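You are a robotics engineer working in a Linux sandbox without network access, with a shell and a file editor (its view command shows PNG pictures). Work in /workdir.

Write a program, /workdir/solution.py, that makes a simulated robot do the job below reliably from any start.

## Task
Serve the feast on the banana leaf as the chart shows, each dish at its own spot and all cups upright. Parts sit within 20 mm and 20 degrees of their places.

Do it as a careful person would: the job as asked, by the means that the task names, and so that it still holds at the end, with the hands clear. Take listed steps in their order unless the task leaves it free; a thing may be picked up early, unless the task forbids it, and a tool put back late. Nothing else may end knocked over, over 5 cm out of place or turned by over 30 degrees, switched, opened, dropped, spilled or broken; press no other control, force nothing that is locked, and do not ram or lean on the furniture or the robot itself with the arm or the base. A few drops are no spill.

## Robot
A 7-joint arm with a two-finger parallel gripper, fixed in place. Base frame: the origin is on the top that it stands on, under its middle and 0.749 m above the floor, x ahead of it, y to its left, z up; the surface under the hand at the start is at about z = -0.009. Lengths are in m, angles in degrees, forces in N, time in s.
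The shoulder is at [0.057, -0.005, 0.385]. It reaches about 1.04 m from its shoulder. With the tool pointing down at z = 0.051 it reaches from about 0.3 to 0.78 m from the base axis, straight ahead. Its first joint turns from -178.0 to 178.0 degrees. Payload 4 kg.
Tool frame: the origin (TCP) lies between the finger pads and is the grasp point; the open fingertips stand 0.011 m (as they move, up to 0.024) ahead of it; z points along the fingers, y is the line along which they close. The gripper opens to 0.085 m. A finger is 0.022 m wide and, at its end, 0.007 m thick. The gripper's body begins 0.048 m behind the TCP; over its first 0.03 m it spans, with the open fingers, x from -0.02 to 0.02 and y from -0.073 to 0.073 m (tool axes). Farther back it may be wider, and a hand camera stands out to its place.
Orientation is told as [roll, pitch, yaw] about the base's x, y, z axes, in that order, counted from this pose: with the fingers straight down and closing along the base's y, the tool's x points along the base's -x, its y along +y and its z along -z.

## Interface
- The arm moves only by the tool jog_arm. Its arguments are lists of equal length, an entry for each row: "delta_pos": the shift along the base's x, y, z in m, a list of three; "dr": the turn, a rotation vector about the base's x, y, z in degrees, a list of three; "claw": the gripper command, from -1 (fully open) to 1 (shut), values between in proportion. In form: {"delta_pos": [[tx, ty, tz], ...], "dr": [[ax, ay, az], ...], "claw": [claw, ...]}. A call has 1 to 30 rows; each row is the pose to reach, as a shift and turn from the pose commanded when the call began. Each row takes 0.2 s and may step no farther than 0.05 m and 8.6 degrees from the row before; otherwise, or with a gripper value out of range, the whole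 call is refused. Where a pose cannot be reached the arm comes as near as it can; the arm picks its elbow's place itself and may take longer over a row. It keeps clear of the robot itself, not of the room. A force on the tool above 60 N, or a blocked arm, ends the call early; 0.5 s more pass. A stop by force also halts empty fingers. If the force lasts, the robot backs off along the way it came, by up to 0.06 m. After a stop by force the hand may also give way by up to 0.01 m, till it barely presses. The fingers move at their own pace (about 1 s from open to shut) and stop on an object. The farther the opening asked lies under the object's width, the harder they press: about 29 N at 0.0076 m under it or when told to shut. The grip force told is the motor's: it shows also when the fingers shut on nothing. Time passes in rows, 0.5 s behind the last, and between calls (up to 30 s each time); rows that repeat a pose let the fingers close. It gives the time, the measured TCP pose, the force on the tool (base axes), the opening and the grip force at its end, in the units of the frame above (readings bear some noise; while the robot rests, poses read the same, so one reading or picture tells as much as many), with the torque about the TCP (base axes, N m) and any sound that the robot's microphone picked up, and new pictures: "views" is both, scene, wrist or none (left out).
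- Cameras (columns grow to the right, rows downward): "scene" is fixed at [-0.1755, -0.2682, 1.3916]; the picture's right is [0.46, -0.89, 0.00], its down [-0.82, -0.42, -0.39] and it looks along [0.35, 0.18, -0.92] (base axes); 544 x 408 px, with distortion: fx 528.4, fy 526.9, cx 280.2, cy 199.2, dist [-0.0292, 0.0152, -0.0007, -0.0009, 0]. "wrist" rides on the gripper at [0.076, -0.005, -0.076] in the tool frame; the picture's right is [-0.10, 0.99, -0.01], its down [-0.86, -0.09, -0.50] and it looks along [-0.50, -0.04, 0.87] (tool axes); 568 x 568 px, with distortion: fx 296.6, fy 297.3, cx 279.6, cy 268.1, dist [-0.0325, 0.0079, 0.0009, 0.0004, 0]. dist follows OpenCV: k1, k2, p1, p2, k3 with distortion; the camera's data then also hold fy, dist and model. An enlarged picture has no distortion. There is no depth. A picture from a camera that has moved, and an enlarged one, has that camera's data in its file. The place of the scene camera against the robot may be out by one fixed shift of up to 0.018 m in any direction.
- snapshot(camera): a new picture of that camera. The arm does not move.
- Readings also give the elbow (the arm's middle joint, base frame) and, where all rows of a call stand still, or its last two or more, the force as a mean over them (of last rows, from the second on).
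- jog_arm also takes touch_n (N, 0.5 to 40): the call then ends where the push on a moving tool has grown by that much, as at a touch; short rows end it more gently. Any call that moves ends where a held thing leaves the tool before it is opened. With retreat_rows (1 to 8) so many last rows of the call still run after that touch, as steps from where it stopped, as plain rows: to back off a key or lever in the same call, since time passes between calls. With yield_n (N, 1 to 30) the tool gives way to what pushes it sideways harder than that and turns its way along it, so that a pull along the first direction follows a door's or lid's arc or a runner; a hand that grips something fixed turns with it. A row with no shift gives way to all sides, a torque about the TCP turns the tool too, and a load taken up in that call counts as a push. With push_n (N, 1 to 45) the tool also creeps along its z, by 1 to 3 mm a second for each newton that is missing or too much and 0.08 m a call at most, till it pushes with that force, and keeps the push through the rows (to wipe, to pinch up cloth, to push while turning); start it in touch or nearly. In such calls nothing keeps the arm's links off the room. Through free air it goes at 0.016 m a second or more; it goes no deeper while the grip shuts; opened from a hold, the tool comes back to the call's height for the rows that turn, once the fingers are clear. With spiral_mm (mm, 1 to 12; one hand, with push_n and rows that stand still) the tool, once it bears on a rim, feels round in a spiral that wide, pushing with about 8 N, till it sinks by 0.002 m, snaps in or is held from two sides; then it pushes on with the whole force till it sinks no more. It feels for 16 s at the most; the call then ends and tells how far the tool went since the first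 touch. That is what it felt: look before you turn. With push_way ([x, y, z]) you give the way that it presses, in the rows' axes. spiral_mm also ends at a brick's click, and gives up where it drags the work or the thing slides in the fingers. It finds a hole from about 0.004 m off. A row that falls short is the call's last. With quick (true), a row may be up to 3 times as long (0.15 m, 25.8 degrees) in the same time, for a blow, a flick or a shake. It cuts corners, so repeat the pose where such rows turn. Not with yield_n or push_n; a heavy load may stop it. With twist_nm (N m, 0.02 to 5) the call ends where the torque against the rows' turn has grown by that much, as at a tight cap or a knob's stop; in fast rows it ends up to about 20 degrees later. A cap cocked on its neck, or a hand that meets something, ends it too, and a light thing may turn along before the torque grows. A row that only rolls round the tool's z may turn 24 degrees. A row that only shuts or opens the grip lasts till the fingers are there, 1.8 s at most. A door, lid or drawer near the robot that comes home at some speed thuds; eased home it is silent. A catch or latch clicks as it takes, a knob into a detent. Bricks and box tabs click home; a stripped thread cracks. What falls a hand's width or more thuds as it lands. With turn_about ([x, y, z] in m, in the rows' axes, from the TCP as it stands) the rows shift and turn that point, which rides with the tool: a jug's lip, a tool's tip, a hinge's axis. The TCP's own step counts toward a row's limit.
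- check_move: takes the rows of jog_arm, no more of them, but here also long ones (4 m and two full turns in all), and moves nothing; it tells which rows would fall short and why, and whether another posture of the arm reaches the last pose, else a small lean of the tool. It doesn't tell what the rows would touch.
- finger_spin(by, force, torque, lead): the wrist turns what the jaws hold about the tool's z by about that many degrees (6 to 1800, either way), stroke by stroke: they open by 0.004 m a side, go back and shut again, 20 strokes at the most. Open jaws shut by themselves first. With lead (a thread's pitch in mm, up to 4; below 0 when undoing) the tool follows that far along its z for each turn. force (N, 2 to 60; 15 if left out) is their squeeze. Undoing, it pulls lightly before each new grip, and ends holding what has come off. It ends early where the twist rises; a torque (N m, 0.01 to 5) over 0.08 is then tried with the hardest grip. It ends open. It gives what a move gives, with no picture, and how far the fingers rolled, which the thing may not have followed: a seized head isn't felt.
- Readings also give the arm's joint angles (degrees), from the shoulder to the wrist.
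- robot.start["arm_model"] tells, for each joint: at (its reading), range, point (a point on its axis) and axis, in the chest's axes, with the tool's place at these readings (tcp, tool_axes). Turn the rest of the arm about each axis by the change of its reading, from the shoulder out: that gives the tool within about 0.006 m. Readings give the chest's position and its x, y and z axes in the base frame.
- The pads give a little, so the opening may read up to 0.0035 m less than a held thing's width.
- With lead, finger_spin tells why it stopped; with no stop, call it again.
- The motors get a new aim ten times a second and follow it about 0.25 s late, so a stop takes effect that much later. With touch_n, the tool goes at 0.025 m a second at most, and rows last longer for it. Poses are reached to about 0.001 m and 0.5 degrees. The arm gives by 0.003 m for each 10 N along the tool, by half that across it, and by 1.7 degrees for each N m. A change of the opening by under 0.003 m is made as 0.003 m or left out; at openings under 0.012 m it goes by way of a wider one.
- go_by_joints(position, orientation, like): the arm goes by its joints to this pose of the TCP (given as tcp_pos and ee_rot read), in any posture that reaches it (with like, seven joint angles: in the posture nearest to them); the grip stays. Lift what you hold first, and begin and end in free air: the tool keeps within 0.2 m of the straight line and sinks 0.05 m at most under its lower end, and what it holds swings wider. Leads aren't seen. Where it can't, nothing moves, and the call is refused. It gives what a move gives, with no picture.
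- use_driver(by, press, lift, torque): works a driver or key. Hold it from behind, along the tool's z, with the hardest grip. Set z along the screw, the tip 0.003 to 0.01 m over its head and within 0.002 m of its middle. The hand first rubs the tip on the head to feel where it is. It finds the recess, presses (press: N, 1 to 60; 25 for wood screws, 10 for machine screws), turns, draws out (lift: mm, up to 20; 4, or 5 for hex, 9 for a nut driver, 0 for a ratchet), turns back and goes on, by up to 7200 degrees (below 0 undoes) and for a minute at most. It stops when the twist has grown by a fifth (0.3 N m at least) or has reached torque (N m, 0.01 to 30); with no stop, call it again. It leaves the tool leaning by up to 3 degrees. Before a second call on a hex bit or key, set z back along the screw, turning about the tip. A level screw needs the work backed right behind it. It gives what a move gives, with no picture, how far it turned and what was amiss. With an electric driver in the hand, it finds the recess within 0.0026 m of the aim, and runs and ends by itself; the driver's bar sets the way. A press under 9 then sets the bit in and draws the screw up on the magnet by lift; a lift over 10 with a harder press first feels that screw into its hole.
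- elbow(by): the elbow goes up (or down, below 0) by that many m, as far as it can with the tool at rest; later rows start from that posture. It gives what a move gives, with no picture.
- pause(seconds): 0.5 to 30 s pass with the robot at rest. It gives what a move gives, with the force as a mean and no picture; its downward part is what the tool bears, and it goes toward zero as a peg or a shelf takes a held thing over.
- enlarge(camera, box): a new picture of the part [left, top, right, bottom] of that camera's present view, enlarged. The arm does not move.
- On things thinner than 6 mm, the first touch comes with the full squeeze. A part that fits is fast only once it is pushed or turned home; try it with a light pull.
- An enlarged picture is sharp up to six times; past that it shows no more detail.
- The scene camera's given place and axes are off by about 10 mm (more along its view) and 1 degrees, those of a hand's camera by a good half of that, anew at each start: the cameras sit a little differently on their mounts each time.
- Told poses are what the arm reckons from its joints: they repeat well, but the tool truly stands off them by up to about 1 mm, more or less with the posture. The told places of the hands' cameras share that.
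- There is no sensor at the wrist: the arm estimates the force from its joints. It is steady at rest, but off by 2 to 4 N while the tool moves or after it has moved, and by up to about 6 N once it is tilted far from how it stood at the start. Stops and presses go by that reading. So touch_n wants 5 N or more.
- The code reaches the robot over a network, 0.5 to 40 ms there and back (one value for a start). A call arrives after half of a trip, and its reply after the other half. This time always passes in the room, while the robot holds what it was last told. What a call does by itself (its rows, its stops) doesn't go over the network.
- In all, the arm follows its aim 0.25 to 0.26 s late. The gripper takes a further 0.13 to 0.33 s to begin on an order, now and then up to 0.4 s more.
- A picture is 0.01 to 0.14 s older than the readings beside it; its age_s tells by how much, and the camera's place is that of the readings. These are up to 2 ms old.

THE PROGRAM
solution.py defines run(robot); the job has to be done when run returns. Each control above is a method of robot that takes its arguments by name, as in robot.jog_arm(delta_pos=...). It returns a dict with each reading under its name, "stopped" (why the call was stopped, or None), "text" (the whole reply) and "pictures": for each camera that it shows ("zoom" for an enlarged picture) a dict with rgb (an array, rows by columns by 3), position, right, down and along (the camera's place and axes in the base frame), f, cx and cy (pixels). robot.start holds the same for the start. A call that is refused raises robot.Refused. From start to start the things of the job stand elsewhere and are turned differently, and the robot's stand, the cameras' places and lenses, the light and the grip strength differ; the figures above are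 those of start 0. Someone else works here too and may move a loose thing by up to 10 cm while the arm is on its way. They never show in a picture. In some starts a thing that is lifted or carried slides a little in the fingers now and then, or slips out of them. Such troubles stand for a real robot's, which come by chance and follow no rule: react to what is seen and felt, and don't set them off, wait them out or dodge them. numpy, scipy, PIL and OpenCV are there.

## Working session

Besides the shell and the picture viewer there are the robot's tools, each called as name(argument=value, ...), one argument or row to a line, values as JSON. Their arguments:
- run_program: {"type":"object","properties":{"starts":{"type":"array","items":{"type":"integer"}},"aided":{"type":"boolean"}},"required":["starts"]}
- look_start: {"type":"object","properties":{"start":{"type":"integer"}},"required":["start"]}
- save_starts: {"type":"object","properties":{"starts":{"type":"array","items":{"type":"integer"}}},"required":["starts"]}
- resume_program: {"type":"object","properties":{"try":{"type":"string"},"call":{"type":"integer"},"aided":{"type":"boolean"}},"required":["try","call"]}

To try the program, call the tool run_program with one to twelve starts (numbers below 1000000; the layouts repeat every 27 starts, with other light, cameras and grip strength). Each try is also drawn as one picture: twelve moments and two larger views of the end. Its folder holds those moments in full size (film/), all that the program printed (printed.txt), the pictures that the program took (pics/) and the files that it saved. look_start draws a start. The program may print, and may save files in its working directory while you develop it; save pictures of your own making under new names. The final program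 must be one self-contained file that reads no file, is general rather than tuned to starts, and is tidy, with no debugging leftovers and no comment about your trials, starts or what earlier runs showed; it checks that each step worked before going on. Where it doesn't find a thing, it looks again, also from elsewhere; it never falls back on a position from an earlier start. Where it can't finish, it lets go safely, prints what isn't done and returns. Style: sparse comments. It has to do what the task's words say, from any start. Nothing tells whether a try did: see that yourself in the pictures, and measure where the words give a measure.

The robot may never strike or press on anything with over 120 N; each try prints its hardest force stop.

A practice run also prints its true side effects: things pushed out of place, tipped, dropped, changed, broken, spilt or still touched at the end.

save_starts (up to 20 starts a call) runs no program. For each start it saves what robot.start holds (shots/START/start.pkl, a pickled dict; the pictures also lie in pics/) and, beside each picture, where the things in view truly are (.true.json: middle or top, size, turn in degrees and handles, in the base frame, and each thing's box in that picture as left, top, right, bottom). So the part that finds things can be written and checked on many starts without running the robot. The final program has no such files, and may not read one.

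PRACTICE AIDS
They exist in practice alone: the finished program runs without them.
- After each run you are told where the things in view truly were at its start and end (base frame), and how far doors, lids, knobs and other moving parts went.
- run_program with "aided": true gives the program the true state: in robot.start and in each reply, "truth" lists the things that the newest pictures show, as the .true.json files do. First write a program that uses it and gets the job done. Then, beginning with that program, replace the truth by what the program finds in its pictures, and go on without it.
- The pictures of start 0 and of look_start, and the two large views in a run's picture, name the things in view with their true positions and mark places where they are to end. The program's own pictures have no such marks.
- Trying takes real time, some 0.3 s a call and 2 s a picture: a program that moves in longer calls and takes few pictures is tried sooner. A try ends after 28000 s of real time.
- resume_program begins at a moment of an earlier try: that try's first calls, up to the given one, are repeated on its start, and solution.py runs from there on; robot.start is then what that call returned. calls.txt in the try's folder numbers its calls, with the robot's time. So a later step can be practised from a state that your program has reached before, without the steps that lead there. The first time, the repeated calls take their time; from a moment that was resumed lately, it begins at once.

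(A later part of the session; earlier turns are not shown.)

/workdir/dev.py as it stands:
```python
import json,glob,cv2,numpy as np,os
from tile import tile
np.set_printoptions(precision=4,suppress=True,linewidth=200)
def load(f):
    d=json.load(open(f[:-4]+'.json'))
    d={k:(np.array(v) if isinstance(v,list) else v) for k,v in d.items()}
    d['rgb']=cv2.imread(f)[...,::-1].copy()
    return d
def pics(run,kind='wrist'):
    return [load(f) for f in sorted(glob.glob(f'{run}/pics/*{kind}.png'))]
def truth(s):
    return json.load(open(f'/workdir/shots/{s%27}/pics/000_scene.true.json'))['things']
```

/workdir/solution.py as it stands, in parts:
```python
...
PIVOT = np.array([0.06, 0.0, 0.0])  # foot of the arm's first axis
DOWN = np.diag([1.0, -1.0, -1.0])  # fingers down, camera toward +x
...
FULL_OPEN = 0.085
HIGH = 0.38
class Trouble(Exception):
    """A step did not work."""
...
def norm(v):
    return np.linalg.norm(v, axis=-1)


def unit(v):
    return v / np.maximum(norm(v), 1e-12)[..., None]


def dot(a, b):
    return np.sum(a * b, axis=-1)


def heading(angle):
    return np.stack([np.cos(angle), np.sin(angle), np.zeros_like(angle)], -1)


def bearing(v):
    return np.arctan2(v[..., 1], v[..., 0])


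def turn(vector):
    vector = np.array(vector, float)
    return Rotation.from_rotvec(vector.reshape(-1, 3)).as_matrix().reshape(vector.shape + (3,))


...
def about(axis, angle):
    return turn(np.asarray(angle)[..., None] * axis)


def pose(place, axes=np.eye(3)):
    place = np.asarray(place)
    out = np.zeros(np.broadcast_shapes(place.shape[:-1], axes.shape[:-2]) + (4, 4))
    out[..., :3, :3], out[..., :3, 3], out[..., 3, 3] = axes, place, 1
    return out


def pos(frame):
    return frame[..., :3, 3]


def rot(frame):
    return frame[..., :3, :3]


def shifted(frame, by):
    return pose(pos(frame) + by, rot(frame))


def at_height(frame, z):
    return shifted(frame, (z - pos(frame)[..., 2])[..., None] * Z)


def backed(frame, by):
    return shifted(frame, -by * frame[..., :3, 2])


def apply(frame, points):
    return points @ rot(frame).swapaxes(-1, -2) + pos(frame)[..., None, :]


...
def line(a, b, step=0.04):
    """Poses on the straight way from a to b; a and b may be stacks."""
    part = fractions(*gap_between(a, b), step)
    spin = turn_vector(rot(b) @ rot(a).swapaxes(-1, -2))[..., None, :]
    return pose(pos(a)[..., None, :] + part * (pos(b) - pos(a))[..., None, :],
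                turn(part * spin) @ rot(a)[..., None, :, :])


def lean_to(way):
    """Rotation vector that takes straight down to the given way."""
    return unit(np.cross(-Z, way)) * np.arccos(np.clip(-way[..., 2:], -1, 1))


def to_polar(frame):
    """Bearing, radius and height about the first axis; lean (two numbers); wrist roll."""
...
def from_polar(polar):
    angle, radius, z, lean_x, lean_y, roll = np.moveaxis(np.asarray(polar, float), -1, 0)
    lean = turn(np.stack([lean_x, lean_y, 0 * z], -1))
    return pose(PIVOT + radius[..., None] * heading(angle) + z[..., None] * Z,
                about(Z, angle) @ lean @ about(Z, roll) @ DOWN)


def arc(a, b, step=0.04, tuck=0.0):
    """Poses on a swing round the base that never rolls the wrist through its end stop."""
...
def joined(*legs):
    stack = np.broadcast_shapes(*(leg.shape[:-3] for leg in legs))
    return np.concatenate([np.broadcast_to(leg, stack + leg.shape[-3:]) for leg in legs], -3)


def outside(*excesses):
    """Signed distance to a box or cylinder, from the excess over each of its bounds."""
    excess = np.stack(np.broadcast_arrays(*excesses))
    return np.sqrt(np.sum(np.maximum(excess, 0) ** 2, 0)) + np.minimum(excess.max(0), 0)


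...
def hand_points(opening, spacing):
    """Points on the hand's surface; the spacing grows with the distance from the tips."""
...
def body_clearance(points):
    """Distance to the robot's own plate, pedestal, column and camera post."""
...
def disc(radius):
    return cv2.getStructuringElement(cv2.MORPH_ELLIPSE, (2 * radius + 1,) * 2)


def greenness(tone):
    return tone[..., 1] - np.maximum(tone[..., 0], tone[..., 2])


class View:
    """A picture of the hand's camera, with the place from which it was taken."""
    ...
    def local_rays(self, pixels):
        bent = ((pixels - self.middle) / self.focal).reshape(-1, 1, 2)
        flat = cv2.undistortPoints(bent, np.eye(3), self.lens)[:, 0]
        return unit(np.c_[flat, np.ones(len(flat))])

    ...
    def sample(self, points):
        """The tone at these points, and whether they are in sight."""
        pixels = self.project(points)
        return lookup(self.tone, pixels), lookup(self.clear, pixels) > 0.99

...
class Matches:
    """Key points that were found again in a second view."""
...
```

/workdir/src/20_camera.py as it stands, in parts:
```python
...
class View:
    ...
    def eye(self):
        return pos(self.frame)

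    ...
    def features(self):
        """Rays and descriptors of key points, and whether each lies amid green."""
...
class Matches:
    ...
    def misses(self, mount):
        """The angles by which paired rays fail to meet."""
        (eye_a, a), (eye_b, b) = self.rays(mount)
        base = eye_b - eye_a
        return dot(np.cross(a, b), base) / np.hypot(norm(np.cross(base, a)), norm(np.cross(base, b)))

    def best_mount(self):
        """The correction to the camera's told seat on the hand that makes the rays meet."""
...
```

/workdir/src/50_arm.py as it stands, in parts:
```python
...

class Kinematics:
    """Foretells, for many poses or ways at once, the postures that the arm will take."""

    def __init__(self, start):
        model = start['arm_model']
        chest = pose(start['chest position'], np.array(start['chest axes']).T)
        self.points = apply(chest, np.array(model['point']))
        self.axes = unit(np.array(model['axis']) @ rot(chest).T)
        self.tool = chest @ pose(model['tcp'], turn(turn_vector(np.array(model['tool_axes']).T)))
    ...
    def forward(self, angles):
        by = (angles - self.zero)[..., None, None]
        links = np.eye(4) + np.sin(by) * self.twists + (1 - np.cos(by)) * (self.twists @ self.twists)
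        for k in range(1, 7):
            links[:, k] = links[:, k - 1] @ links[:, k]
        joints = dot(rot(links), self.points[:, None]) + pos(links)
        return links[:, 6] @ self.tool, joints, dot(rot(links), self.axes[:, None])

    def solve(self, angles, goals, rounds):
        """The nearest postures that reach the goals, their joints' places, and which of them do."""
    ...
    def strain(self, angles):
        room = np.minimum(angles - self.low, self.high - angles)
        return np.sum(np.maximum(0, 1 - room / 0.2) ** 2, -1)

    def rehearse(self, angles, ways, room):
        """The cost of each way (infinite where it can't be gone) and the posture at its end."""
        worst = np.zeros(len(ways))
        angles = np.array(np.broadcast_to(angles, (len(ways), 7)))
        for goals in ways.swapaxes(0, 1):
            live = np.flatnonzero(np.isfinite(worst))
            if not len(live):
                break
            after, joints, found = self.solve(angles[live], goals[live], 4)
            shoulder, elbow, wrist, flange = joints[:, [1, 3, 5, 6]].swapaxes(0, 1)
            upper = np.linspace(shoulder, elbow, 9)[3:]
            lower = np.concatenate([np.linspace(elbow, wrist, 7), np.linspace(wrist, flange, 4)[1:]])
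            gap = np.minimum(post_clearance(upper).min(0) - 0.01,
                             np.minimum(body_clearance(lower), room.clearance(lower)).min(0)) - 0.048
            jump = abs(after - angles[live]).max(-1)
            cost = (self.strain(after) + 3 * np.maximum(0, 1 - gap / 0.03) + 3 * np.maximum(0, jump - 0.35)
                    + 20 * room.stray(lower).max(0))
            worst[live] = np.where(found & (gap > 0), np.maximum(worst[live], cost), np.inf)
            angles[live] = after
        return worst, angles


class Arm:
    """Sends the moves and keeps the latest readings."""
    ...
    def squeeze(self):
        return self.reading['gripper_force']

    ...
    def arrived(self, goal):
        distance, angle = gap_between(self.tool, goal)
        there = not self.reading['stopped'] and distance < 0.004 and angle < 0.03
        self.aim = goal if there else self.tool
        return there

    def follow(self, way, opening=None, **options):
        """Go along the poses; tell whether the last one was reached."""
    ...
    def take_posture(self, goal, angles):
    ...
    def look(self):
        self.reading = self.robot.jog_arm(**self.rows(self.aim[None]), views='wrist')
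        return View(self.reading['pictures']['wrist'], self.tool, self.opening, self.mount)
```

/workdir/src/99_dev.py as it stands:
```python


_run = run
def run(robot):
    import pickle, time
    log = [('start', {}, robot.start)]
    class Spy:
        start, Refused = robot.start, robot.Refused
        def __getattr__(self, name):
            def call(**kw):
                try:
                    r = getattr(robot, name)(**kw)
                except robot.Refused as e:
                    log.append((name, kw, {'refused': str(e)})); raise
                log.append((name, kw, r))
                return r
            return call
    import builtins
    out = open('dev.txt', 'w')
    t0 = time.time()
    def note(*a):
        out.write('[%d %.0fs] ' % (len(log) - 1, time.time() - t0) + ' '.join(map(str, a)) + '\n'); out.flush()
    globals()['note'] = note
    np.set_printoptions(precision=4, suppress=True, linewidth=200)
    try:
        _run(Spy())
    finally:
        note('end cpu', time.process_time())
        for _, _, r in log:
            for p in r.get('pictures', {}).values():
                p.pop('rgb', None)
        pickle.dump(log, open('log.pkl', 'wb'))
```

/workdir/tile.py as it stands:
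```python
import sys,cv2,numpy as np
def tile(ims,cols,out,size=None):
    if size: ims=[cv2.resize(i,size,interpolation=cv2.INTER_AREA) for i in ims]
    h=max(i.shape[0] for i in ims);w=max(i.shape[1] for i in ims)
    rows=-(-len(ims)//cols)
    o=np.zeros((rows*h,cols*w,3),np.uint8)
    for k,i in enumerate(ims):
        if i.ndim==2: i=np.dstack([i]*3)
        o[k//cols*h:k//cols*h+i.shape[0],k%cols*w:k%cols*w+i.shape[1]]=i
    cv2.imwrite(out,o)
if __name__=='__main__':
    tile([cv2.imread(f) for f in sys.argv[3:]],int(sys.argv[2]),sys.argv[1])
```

View /workdir/tmp/t.png

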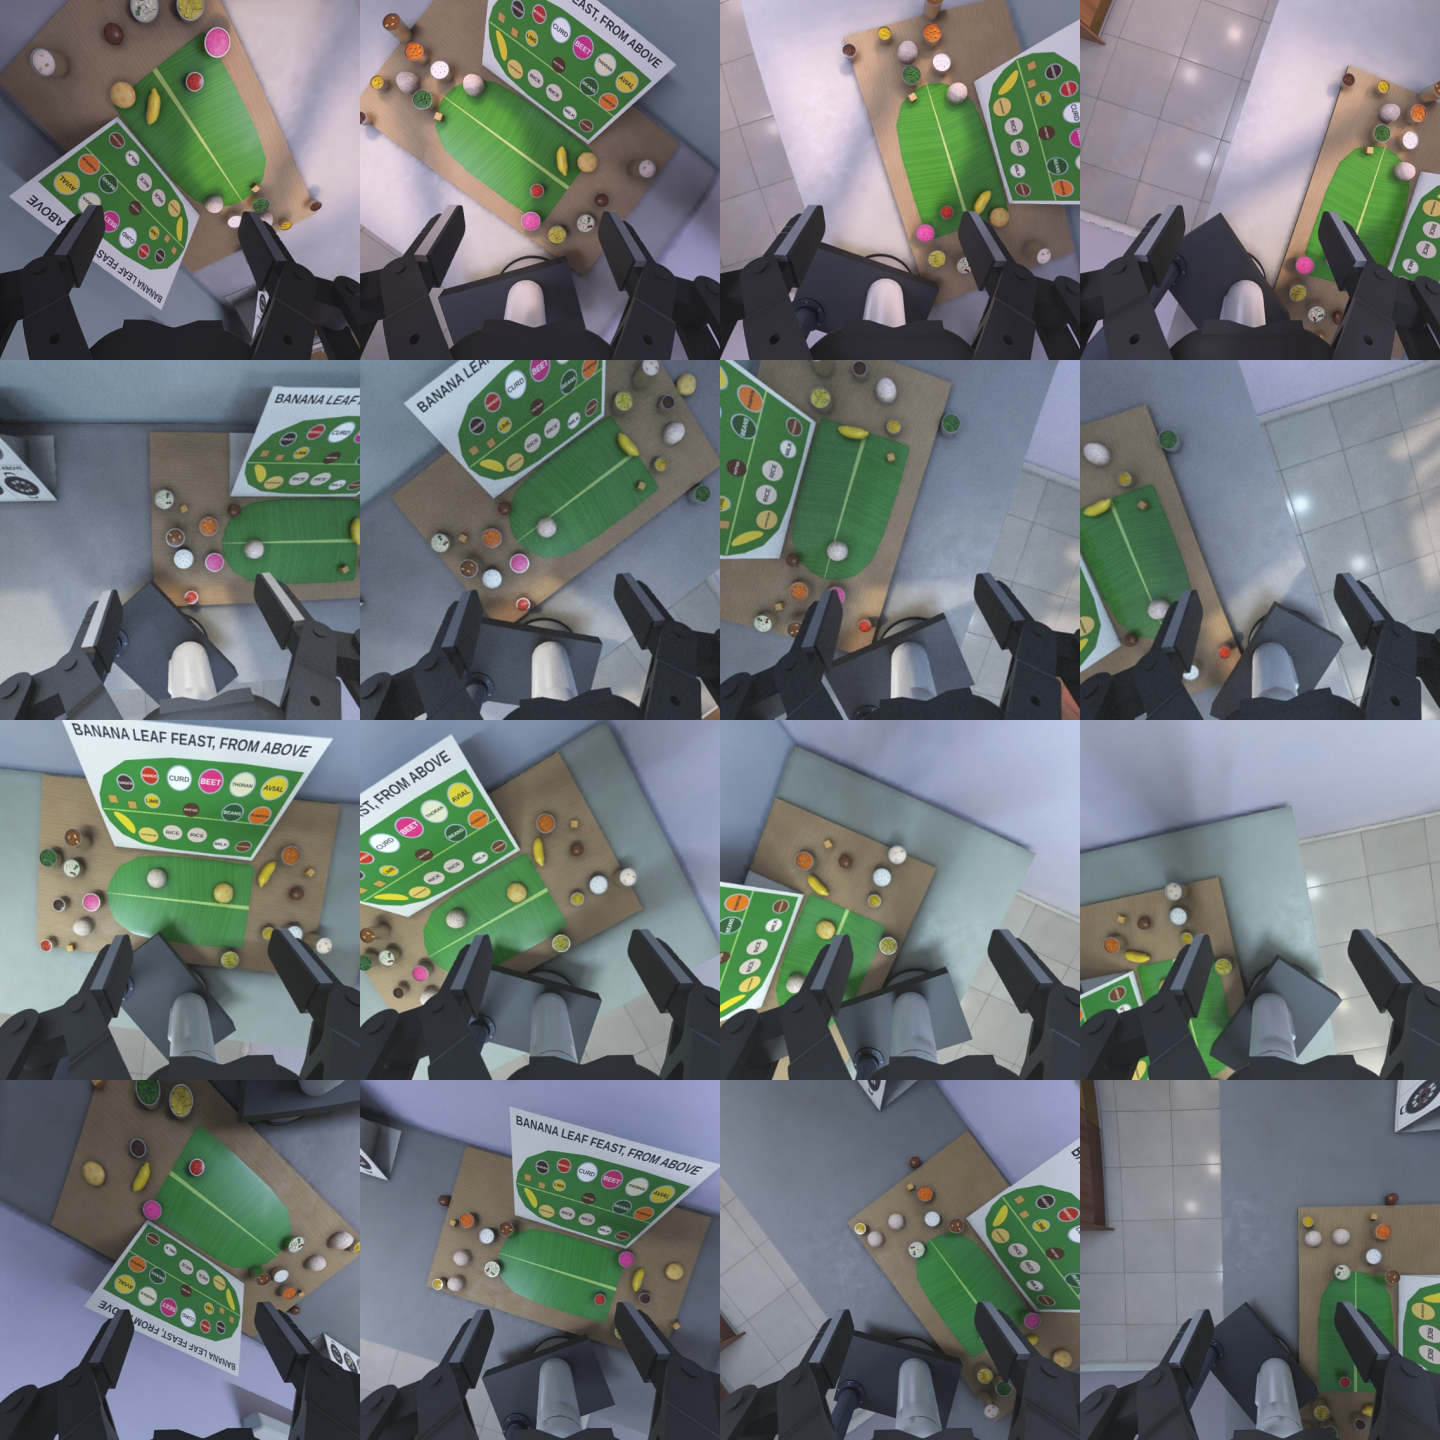

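```bash
cd /workdir
cat >> dev.py <<'E'
import pickle
def source(*extra):
    g={'note':print,'__name__':'__main__'}
    for f in sorted(glob.glob('/workdir/src/[0-8]*.py'))+list(extra):
        exec(compile(open(f).read(),f,'exec'),g)
    return g
def log_of(run):
    L=pickle.load(open(run+'/log.pkl','rb'))
    for kind in ('wrist','zoom'):
        fs=iter(sorted(glob.glob(f'{run}/pics/*{kind}.png'),key=lambda f:int(os.path.basename(f).split('_')[0])))
        for n,kw,r in L:
            if kind in r.get('pictures',{}): r['pictures'][kind]['file']=next(fs,None)
    return L
def views_of(run,S,mount=np.eye(4),upto=10**9,since=1):
    V=[]
    for k,(n,kw,r) in enumerate(log_of(run)):
        if 'tcp_pos' in r: last=r
        for kind in ('wrist','zoom'):
            if since<=k<=upto and kind in r.get('pictures',{}):
                p=r['pictures'][kind];p['rgb']=cv2.imread(p['file'])[...,::-1].copy()
                tool=S['pose'](last['tcp_pos'],S['Rotation'].from_euler('xyz',last['ee_rot'],degrees=True).as_matrix()@S['TOLD_ZERO'])
                v=S['View'](p,tool,last['gripper_width'],mount);v.call=k;v.reply=r;V.append(v)
    return V
E
python3 -c "
from dev import *
for s in (34,46,40,41):
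    for n,kw,r in log_of(f'runs/010_start{s}'):
        if n=='go_by_joints': print(s,np.round(kw['like']),r.get('refused') or (r['joint angles'],r['t']))
for t in log_of('runs/010_start40')[0][2]['truth'][-4:]: print(t)
"
```

```text
34 [-55. -19.  -0. 116.  -1.  59.   1.] it found no way there; nothing moved
46 [-55. -19.  -1. 116.  -1.  59.   1.] it found no way there; nothing moved
40 [ 53. -19.  -0. 116.  -1.  59.   1.] ([50.6, -19.0, -1.9, 116.2, -1.5, 58.9, 2.0], 10.0)
41 [ 53. -19.  -1. 116.  -1.  59.   1.] ([50.8, -19.2, -1.6, 116.5, -1.4, 58.6, 2.2], 6.7)
{'name': 'jaggery banana chunk', 'centre': [0.31, 0.297, 0.011], 'size': [0.02, 0.02, 0.018], 'yaw': -12.0, 'tilt': 0, 'foot_top_z': [0.002, 0.021]}
{'name': 'small banana', 'centre': [0.666, -0.102, 0.018], 'size': [0.081, 0.027, 0.027], 'yaw': -122.0, 'tilt': 0, 'foot_top_z': [0.004, 0.031]}
{'name': 'feast chart', 'centre': [0.644, 0.177, 0.127], 'size': [0.393, 0.18, 0.248], 'yaw': -41.0, 'tilt': 0, 'foot_top_z': [0.002, 0.251]}
{'name': 'feast board', 'centre': [0.538, 0.054, -0.003], 'size': [0.85, 0.508, 0.011], 'yaw': -41.0, 'tilt': 0, 'foot_top_z': [-0.009, 0.002]}
```

```bash
cd /workdir; cat > src/30_room.py <<'E'
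# ---------------------------------------------------------------- chart, leaf and board

class Sheet:
    """A grid of points in the x-y plane of a frame, on which pictures are laid."""

    def __init__(self, frame, low, high, step):
        self.frame, self.low, self.step = frame, np.array(low), step
        x, y = np.meshgrid(np.arange(low[0], high[0], step), np.arange(low[1], high[1], step))
        self.points = apply(frame, np.stack([x, y, 0 * x], -1))

    def local(self, cells):
        flat = self.low + self.step * np.asarray(cells, float)
        return np.concatenate([flat, 0 * flat[..., :1]], -1)

    def vote(self, views, test):
        """Where most of the views that see a point pass the test on its tone."""
        total = 0
        for view in views:
            tone, seen = view.sample(self.points)
            total = total + np.where(test(tone), 1, -1) * seen
        return total > 0


def blobs(mask):
    found = cv2.findContours(mask.astype(np.uint8), cv2.RETR_EXTERNAL, cv2.CHAIN_APPROX_NONE)[0]
    return sorted(found, key=cv2.contourArea, reverse=True)


def is_green(tone):
    return greenness(tone) > 0.2


def chart_plane(points):
    """A frame on the leaning plane that holds most points: x to the right, y up the slope."""
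    points = points[(points[:, 2] > 0.04) & (points[:, 2] < 0.35)]
    if len(points) < 15:
        raise Trouble('the chart is not in sight')
    a, b, c = points[np.random.default_rng(0).integers(len(points), size=(3, 400))]
    normals = unit(np.cross(b - a, c - a))
    near = abs(dot(points - a[:, None], normals[:, None])) < 0.005
    leaning = (abs(normals[:, 2]) < 0.9) & (abs(normals[:, 2]) > 0.1)
    points = points[near[np.argmax(near.sum(1) * leaning)]]
    if len(points) < 15:
        raise Trouble('the chart is not in sight')
    middle = points.mean(0)
    normal = np.linalg.svd(points - middle, full_matrices=False)[2][2]
    normal *= np.sign(normal[2])
    right = unit(np.cross(Z, normal))
    up = np.cross(normal, right)
    return pose(middle - up * middle[2] / up[2], np.c_[right, up, normal])


class Chart:
    """Where the chart stands, and the outline of the leaf that is drawn on it."""

    def __init__(self, views, points):
        self.frame = chart_plane(points)
        sheet = Sheet(self.frame, (-0.4, 0.015), (0.4, 0.36), 0.002)
        green = blobs(cv2.morphologyEx(sheet.vote(views, is_green).astype(np.uint8), cv2.MORPH_CLOSE, disc(3)))
        if not green or cv2.contourArea(green[0]) * sheet.step ** 2 < 0.02:
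            raise Trouble('the chart is not in sight')
        drawn = sheet.local(green[0][:, 0])
        self.low, self.high = drawn.min(0), drawn.max(0)
        self.middle = apply(self.frame, (self.low + self.high) / 2)[0]
        self.right = self.frame[:3, 0]
        self.back = np.cross(Z, self.right)

    def behind_foot(self, points):
        return (points - pos(self.frame)) @ self.back

    def clearance(self, points):
        half = max((self.high[0] - self.low[0]) / 2, 0.17) + 0.013
        return outside((points - pos(self.frame)) @ self.frame[:3, 2],
                       abs((points - self.middle) @ self.right) - half, points[..., 2] - 0.29)

    def leaf_guess(self, views):
        """Points round the green patch that lies on the table before the chart."""
        sheet = Sheet(pose(0.007 * Z), (-0.3, -0.9), (1.0, 0.9), 0.003)
        green = sheet.vote(views, is_green) & (self.behind_foot(sheet.points) < 0)
        green = cv2.morphologyEx(green.astype(np.uint8), cv2.MORPH_CLOSE, disc(3))
        green = blobs(cv2.morphologyEx(cv2.fillPoly(green, blobs(green), 1), cv2.MORPH_OPEN, disc(10)))
        if not green or cv2.contourArea(green[0]) * sheet.step ** 2 < 0.03:
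            raise Trouble('the leaf is not in sight')
        return apply(sheet.frame, sheet.local(cv2.convexHull(green[0])[:, 0]))


class Room:
    """What the arm has to keep clear of, as far as it is known."""

    def __init__(self):
        self.chart = None

    def clearance(self, points):
        if not self.chart:
            return points[..., 2] - 0.1
        return np.minimum(self.chart.clearance(points), 0.16 - self.chart.behind_foot(points))

    def stray(self, points):
        """How far the points are out beyond the ends of the work, where a wall may stand."""
        if not self.chart:
            return 0 * points[..., 0]
        return np.maximum(0, abs((points - self.chart.middle) @ self.chart.right) - 0.52)


E
python3 - <<'E'
s=open('src/50_arm.py').read()
s=s.replace("""            cost = (self.strain(after) + 3 * np.maximum(0, 1 - gap / 0.03) + 3 * np.maximum(0, jump - 0.35)
                    + 20 * room.stray(lower).max(0))
""","""            swivel = abs(unit(np.cross(elbow - shoulder, wrist - elbow))[:, 2])
            cost = (self.strain(after) + 3 * np.maximum(0, 1 - gap / 0.03) + 3 * np.maximum(0, jump - 0.35)
                    + 3 * np.maximum(0, swivel - 0.35) + 20 * room.stray(lower).max(0))
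""")
open('src/50_arm.py','w').write(s)
E
cat > src/60_travel.py <<'E'
# ---------------------------------------------------------------- getting about

class Pilot:
    """Takes the empty hand from place to place, clear of the room and of the robot itself."""

    def __init__(self, arm, room):
        self.arm, self.room = arm, room
        self.hull = hand_points(FULL_OPEN, 0.015)
        first = View(arm.reading['pictures']['wrist'], arm.tool, FULL_OPEN, arm.mount)
        camera = np.linalg.inv(arm.tool) @ first.frame
        self.eye = pos(camera)
        self.gaze = rot(camera) @ first.local_rays(first.middle * (1, 0.67))[0]
        self.focal = first.focal[0]

    def hand_gap(self, ways):
        points = apply(ways, self.hull).astype(np.float32)
        return np.minimum(self.room.clearance(points), body_clearance(points)).min(-1)

    def crowding(self, ways):
        """A cost for coming nearer to anything on the way than its two ends must."""
        gaps = self.hand_gap(ways)
        wanted = np.clip(gaps[:, [0, -1]].min(1), 0.004, 0.04)
        least = gaps.min(1)
        return np.where(least > 0.4 * wanted, 3 * np.maximum(0, 1 - least / wanted), np.inf)

    @staticmethod
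    def perch(frames):
        """Poses high over the given ones, where the arm is free to change its posture."""
        polar = to_polar(frames)
        polar[..., :3] = np.clip(polar[..., :3], (-1.6, 0.38, HIGH), (1.5, 0.45, 0.46))
        polar[..., 3:5] *= 0.5
        return from_polar(polar)

    def travel(self, goals, costs=0.0, tails=None, opening=None):
        """Go to the best goal from which its tail can be gone on; give its index, or None."""
        arm, kinematics = self.arm, self.arm.kinematics
        tails = goals[:, None] if tails is None else tails
        costs = costs + 0.1 * abs(to_polar(goals)[:, 5] - to_polar(arm.aim)[5])
        options = []
        for lowest, tuck in ((0.0, 0.0), (0.15, 0.8), (HIGH, 0.5)):
            level = np.maximum(lowest, np.minimum(pos(goals)[:, 2], 0.2))
            first = at_height(arm.aim, np.maximum(level, pos(arm.aim)[2]))
            last = at_height(goals, np.maximum(level, pos(goals)[:, 2]))
            ways = joined(line(arm.aim, first), arc(first, last, tuck=tuck), line(last, goals))
            effort = self.crowding(ways) + lowest + kinematics.rehearse(arm.angles, joined(ways, tails), self.room)[0]
            best = np.argmin(costs + effort)
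            options.append((costs[best] + effort[best], best, ways[best], None))
            if options[-1][0] < costs.min() + 0.5:
                break
        else:
            perches = self.perch(goals)
            ways = arc(perches, goals)
            postures, real = kinematics.postures(perches)
            which = np.nonzero(real)[0]
            if len(which):
                effort = kinematics.rehearse(postures[real], joined(ways, tails)[which], self.room)[0]
                total = effort + 0.6 + (costs + self.crowding(ways))[which]
                best = np.argmin(total)
                options.append((total[best], which[best], ways[which[best]], postures[real][best]))
        for total, index, way, posture in sorted(options, key=lambda option: option[0]):
            if not np.isfinite(total):
                break
            note('travel', np.round([o[0] for o in options], 2), posture is not None, to_polar(goals[index]).round(2))  # DEV
            if posture is not None:
                self.rise()
                if not arm.take_posture(self.perch(goals[index]), posture):
                    raise Trouble('the arm could not change its posture')
            if not arm.follow(way, opening):
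                raise Trouble('the arm stopped on its way')
            return index
        return None

    def rise(self):
        arm = self.arm
        lifted = at_height(arm.aim, max(pos(arm.aim)[2], 0.15))
        arm.follow(joined(line(arm.aim, lifted), arc(lifted, self.perch(lifted))))

    def look_at(self, target, distance, way=-Z, roll=0.0):
        """A picture of the target, taken as nearly along the given way as the arm allows."""
        outward = bearing(target - PIVOT)
        leans = np.array(list(product((0, -0.3, 0.3), (0, -0.3, 0.3, -0.6, 0.6), (0,))))
        rolls = np.radians((0, -50, 50, -100, 100, -150, 150))
        level = about(Z, outward + rolls) @ DOWN
        level = turn(-lean_to(level @ self.gaze)) @ level
        axes = (turn(lean_to(way) + leans @ about(Z, outward).T)[:, None] @ level).reshape(-1, 3, 3)
        goals = pose(target - axes @ (self.eye + distance * self.gaze), axes)
        costs = (3 * norm(leans)[:, None] + 0.4 * abs(rolls - roll)).ravel()
        fit = (self.hand_gap(goals) > 0.02) & within_reach(goals) & (apply(goals, self.hull)[..., 2].min(1) > 0.09)
        keep = np.flatnonzero(fit)[np.argsort(costs[fit])[:24]]
        if not len(keep) or self.travel(goals[keep], costs[keep], opening=FULL_OPEN) is None:
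            return None
        return self.arm.look()


def within_reach(frames):
    span = norm(pos(backed(frames, 0.31)) - PIVOT - 0.385 * Z)
    return (span > 0.252) & (span < 0.728)


E
cat > src/70_task.py <<'E'
# ---------------------------------------------------------------- the job

class Server:
    def __init__(self, robot):
        self.arm = Arm(robot)
        self.room = Room()
        self.pilot = Pilot(self.arm, self.room)

    def find_setting(self):
        """Look round from high up till the chart and the leaf are found."""
        arm = self.arm
        angle = to_polar(arm.aim)[0]
        lifted = shifted(arm.aim, 0.03 * Z - 0.02 * heading(angle))
        arm.follow(joined(line(arm.aim, lifted),
                          line(lifted, pose(PIVOT + 0.38 * heading(angle) + 0.42 * Z, rot(arm.aim)))))
        views = []
        for sweep, lean in (((48, 16, -16, -48), 0.42), ((-64, -32, 0, 32, 64), 0.6)):
            for step in np.radians(sweep) * (1 if angle > 0 else -1):
                if self.pilot.travel(from_polar([[step, 0.33, 0.46, 0, -lean, 0]]), opening=FULL_OPEN) is not None:
                    views.append(arm.look())
            try:
                points, green = Matches(views).points(arm.mount)
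                chart = Chart(views, points[green])
                leaf = chart.leaf_guess(views)
            except Trouble:
                continue
            self.room.chart = chart
            return views, (leaf.min(0) + leaf.max(0)) / 2
        raise Trouble('the chart and the leaf were not found')

    def survey(self, middle):
        """Pictures of the chart, of the leaf and of all that stands round it."""
        chart = self.room.chart
        side = np.sign((pos(self.arm.aim) - middle) @ chart.right) * chart.right
        distance = 0.0013 * self.pilot.focal
        stops = [(middle + u * side + v * chart.back, distance)
                 for u, v in ((0.4, 0.13), (0.42, -0.13), (0.21, -0.16), (0.2, 0.05), (0, -0.08),
                              (-0.2, 0.05), (-0.21, -0.16), (-0.42, -0.13), (-0.4, 0.13))]
        stops[4:4] = [(chart.middle, 1.15 * distance, unit(chart.back - 1.2 * Z - k * side), 0.0)
                      for k in (0.55, 0, -0.55)]
        return [view for stop in stops if (view := self.pilot.look_at(*stop))]


def run(robot):
    server = Server(robot)
    views, middle = server.find_setting()
    note(middle, server.room.chart.middle, server.room.chart.back)
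    views += server.survey(middle)
    note(len(views))
E
cat > build.sh <<'E'
#!/bin/bash
# build.sh [final]
cd /workdir
if [ "$1" = final ]; then cat src/[0-8]*.py | grep -v '# DEV' > solution.py; else cat src/[0-8]*.py $EXTRA src/99_dev.py > solution.py; fi
python3 -m py_compile solution.py && wc -l solution.py
E
chmod +x build.sh; ./build.sh
cat > fake.py <<'E'
"""Kinematic stand-in for the robot, for planner tests."""
from dev import *
class Fake:
    class Refused(Exception): pass
    def __init__(s,S,start):
        s.S=S;s.start=start;s.K=S['Kinematics'](start);s.q=np.radians(start['joint angles']);s.T=s.K.forward(s.q[None])[0][0];s.t=0;s.w=0.085;s.joints=0
    def reply(s):
        S=s.S;T=s.K.forward(s.q[None])[0][0]
        return {'stopped':None,'t':s.t,'text':'','tcp_pos':T[:3,3].tolist(),'ee_rot':S['Rotation'].from_matrix(T[:3,:3]@S['TOLD_ZERO']).as_euler('xyz',degrees=True).tolist(),'joint angles':np.degrees(s.q).tolist(),'gripper_width':s.w,'gripper_force':0,'pictures':s.start['pictures']}
    def jog_arm(s,delta_pos,dr,claw,**k):
        S=s.S;W=S['pose'](s.T[:3,3]+np.array(delta_pos),S['turn'](np.radians(dr))@s.T[:3,:3])
        d,a=S['gap_between'](np.concatenate([s.T[None],W[:-1]]),W);assert d.max()<0.05 and a.max()<np.radians(8.6),(d.max(),np.degrees(a.max()))
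        for T in W: s.q=s.K.solve(s.q[None],T[None],10)[0][0]
        s.T=W[-1];s.t+=0.5+0.2*len(W);return s.reply()
    def go_by_joints(s,position,orientation,like):
        s.t+=abs(np.degrees(s.q)-like).max()/20;s.q=np.radians(like);s.T=s.K.forward(s.q[None])[0][0];s.joints+=1;return s.reply()
    def check_move(s,**k): return {'text':'every row is in reach'}
E
cat > tmp/a.py <<'E'
import sys;sys.path.insert(0,'/workdir')
from fake import *
import time
S=source();S['note']=lambda *a:None
for s in (34,40,41,46):
    run=f'runs/010_start{s}';V=views_of(run,S);t0=time.time()
    pts,g=S['Matches'](V).points(np.eye(4));ch=S['Chart'](V,pts[g]);leaf=ch.leaf_guess(V);mid=(leaf.min(0)+leaf.max(0))/2
    print(s,g.sum(),ch.middle,np.degrees(S['bearing'](ch.back)),np.degrees(np.arccos(ch.frame[2,2])),ch.high-ch.low,mid,time.time()-t0)
    st=log_of(run)[0][2];st['pictures']['wrist']['rgb']=V[0].rgb
    R=Fake(S,st);sv=S['Server'](R)
    try: sv.find_setting()
    except Exception as e: print(repr(e),R.t)
    sv.room.chart=ch;t0=time.time();print(len(sv.survey(mid)),R.t,R.joints,time.time()-t0)
E
python3 tmp/a.py
```

```text
767 solution.py
34 60 [ 0.597  -0.213   0.1198] -51.76665963084003 60.95177369352479 [0.378 0.228 0.   ] [ 0.4485 -0.066   0.007 ] 0.34093785285949707
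Trouble('the chart and the leaf were not found') 27.59999999999999
12 117.40887355839558 2 0.7551414966583252Traceback (most recent call last):
  File "/workdir/tmp/a.py", line 7, in <module>
    pts,g=S['Matches'](V).points(np.eye(4));ch=S['Chart'](V,pts[g]);leaf=ch.leaf_guess(V);mid=(leaf.min(0)+leaf.max(0))/2
                                               ~~~~~~~~~~^^^^^^^^^^
  File "/workdir/src/30_room.py", line 57, in __init__
    self.frame = chart_plane(points)
                 ~~~~~~~~~~~^^^^^^^^
  File "/workdir/src/30_room.py", line 37, in chart_plane
    raise Trouble('the chart is not in sight')
Trouble: the chart is not in sight
```

```bash
cd /workdir; cat > tmp/b.py <<'E'
import sys;sys.path.insert(0,'/workdir')
from fake import *
S=source();ims=[]
for s in (34,40,41,46):
    run=f'runs/010_start{s}';V=views_of(run,S)
    M=S['Matches'](V);pts,g=M.points(np.eye(4));print(s,[len(v.features[0]) for v in V],len(M.rows),len(pts),g.sum(),(pts[g,2]>0.04).sum(),np.percentile(abs(M.misses(np.eye(4))),[25,50,75]))
    m=M.best_mount();pts,g=M.points(m);print(m[:3,3],len(pts),(pts[g,2]>0.04).sum())
    v=V[1];ims.append(np.clip(v.rgb[...,::-1]*(0.5+0.5*v.clear[...,None])+(1-v.clear[...,None])*(0,0,80),0,255).astype(np.uint8));ims.append(np.clip(S['greenness'](v.tone)*500,0,255).astype(np.uint8))
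tile(ims[::2]+ims[1::2],4,'tmp/t.png',(330,330))
E
python3 tmp/b.py
```

```text
34 [561, 657, 528, 331] 335 91 60 27 [0.0023 0.0054 0.0069]
[ 0.0017 -0.0002  0.0002] 220 108
40 [700, 768, 691, 560] 228 10 5 3 [0.0054 0.0071 0.012 ]
[-0.0019  0.0025 -0.0012] 134 41
41 [766, 647, 400, 274] 318 9 2 0 [0.007  0.0092 0.0158]
[-0.0046 -0.0006  0.001 ] 198 53
46 [542, 609, 414, 298] 213 8 1 0 [0.0063 0.0087 0.0124]
[ 0.0065 -0.0008  0.0046] 142 33
```

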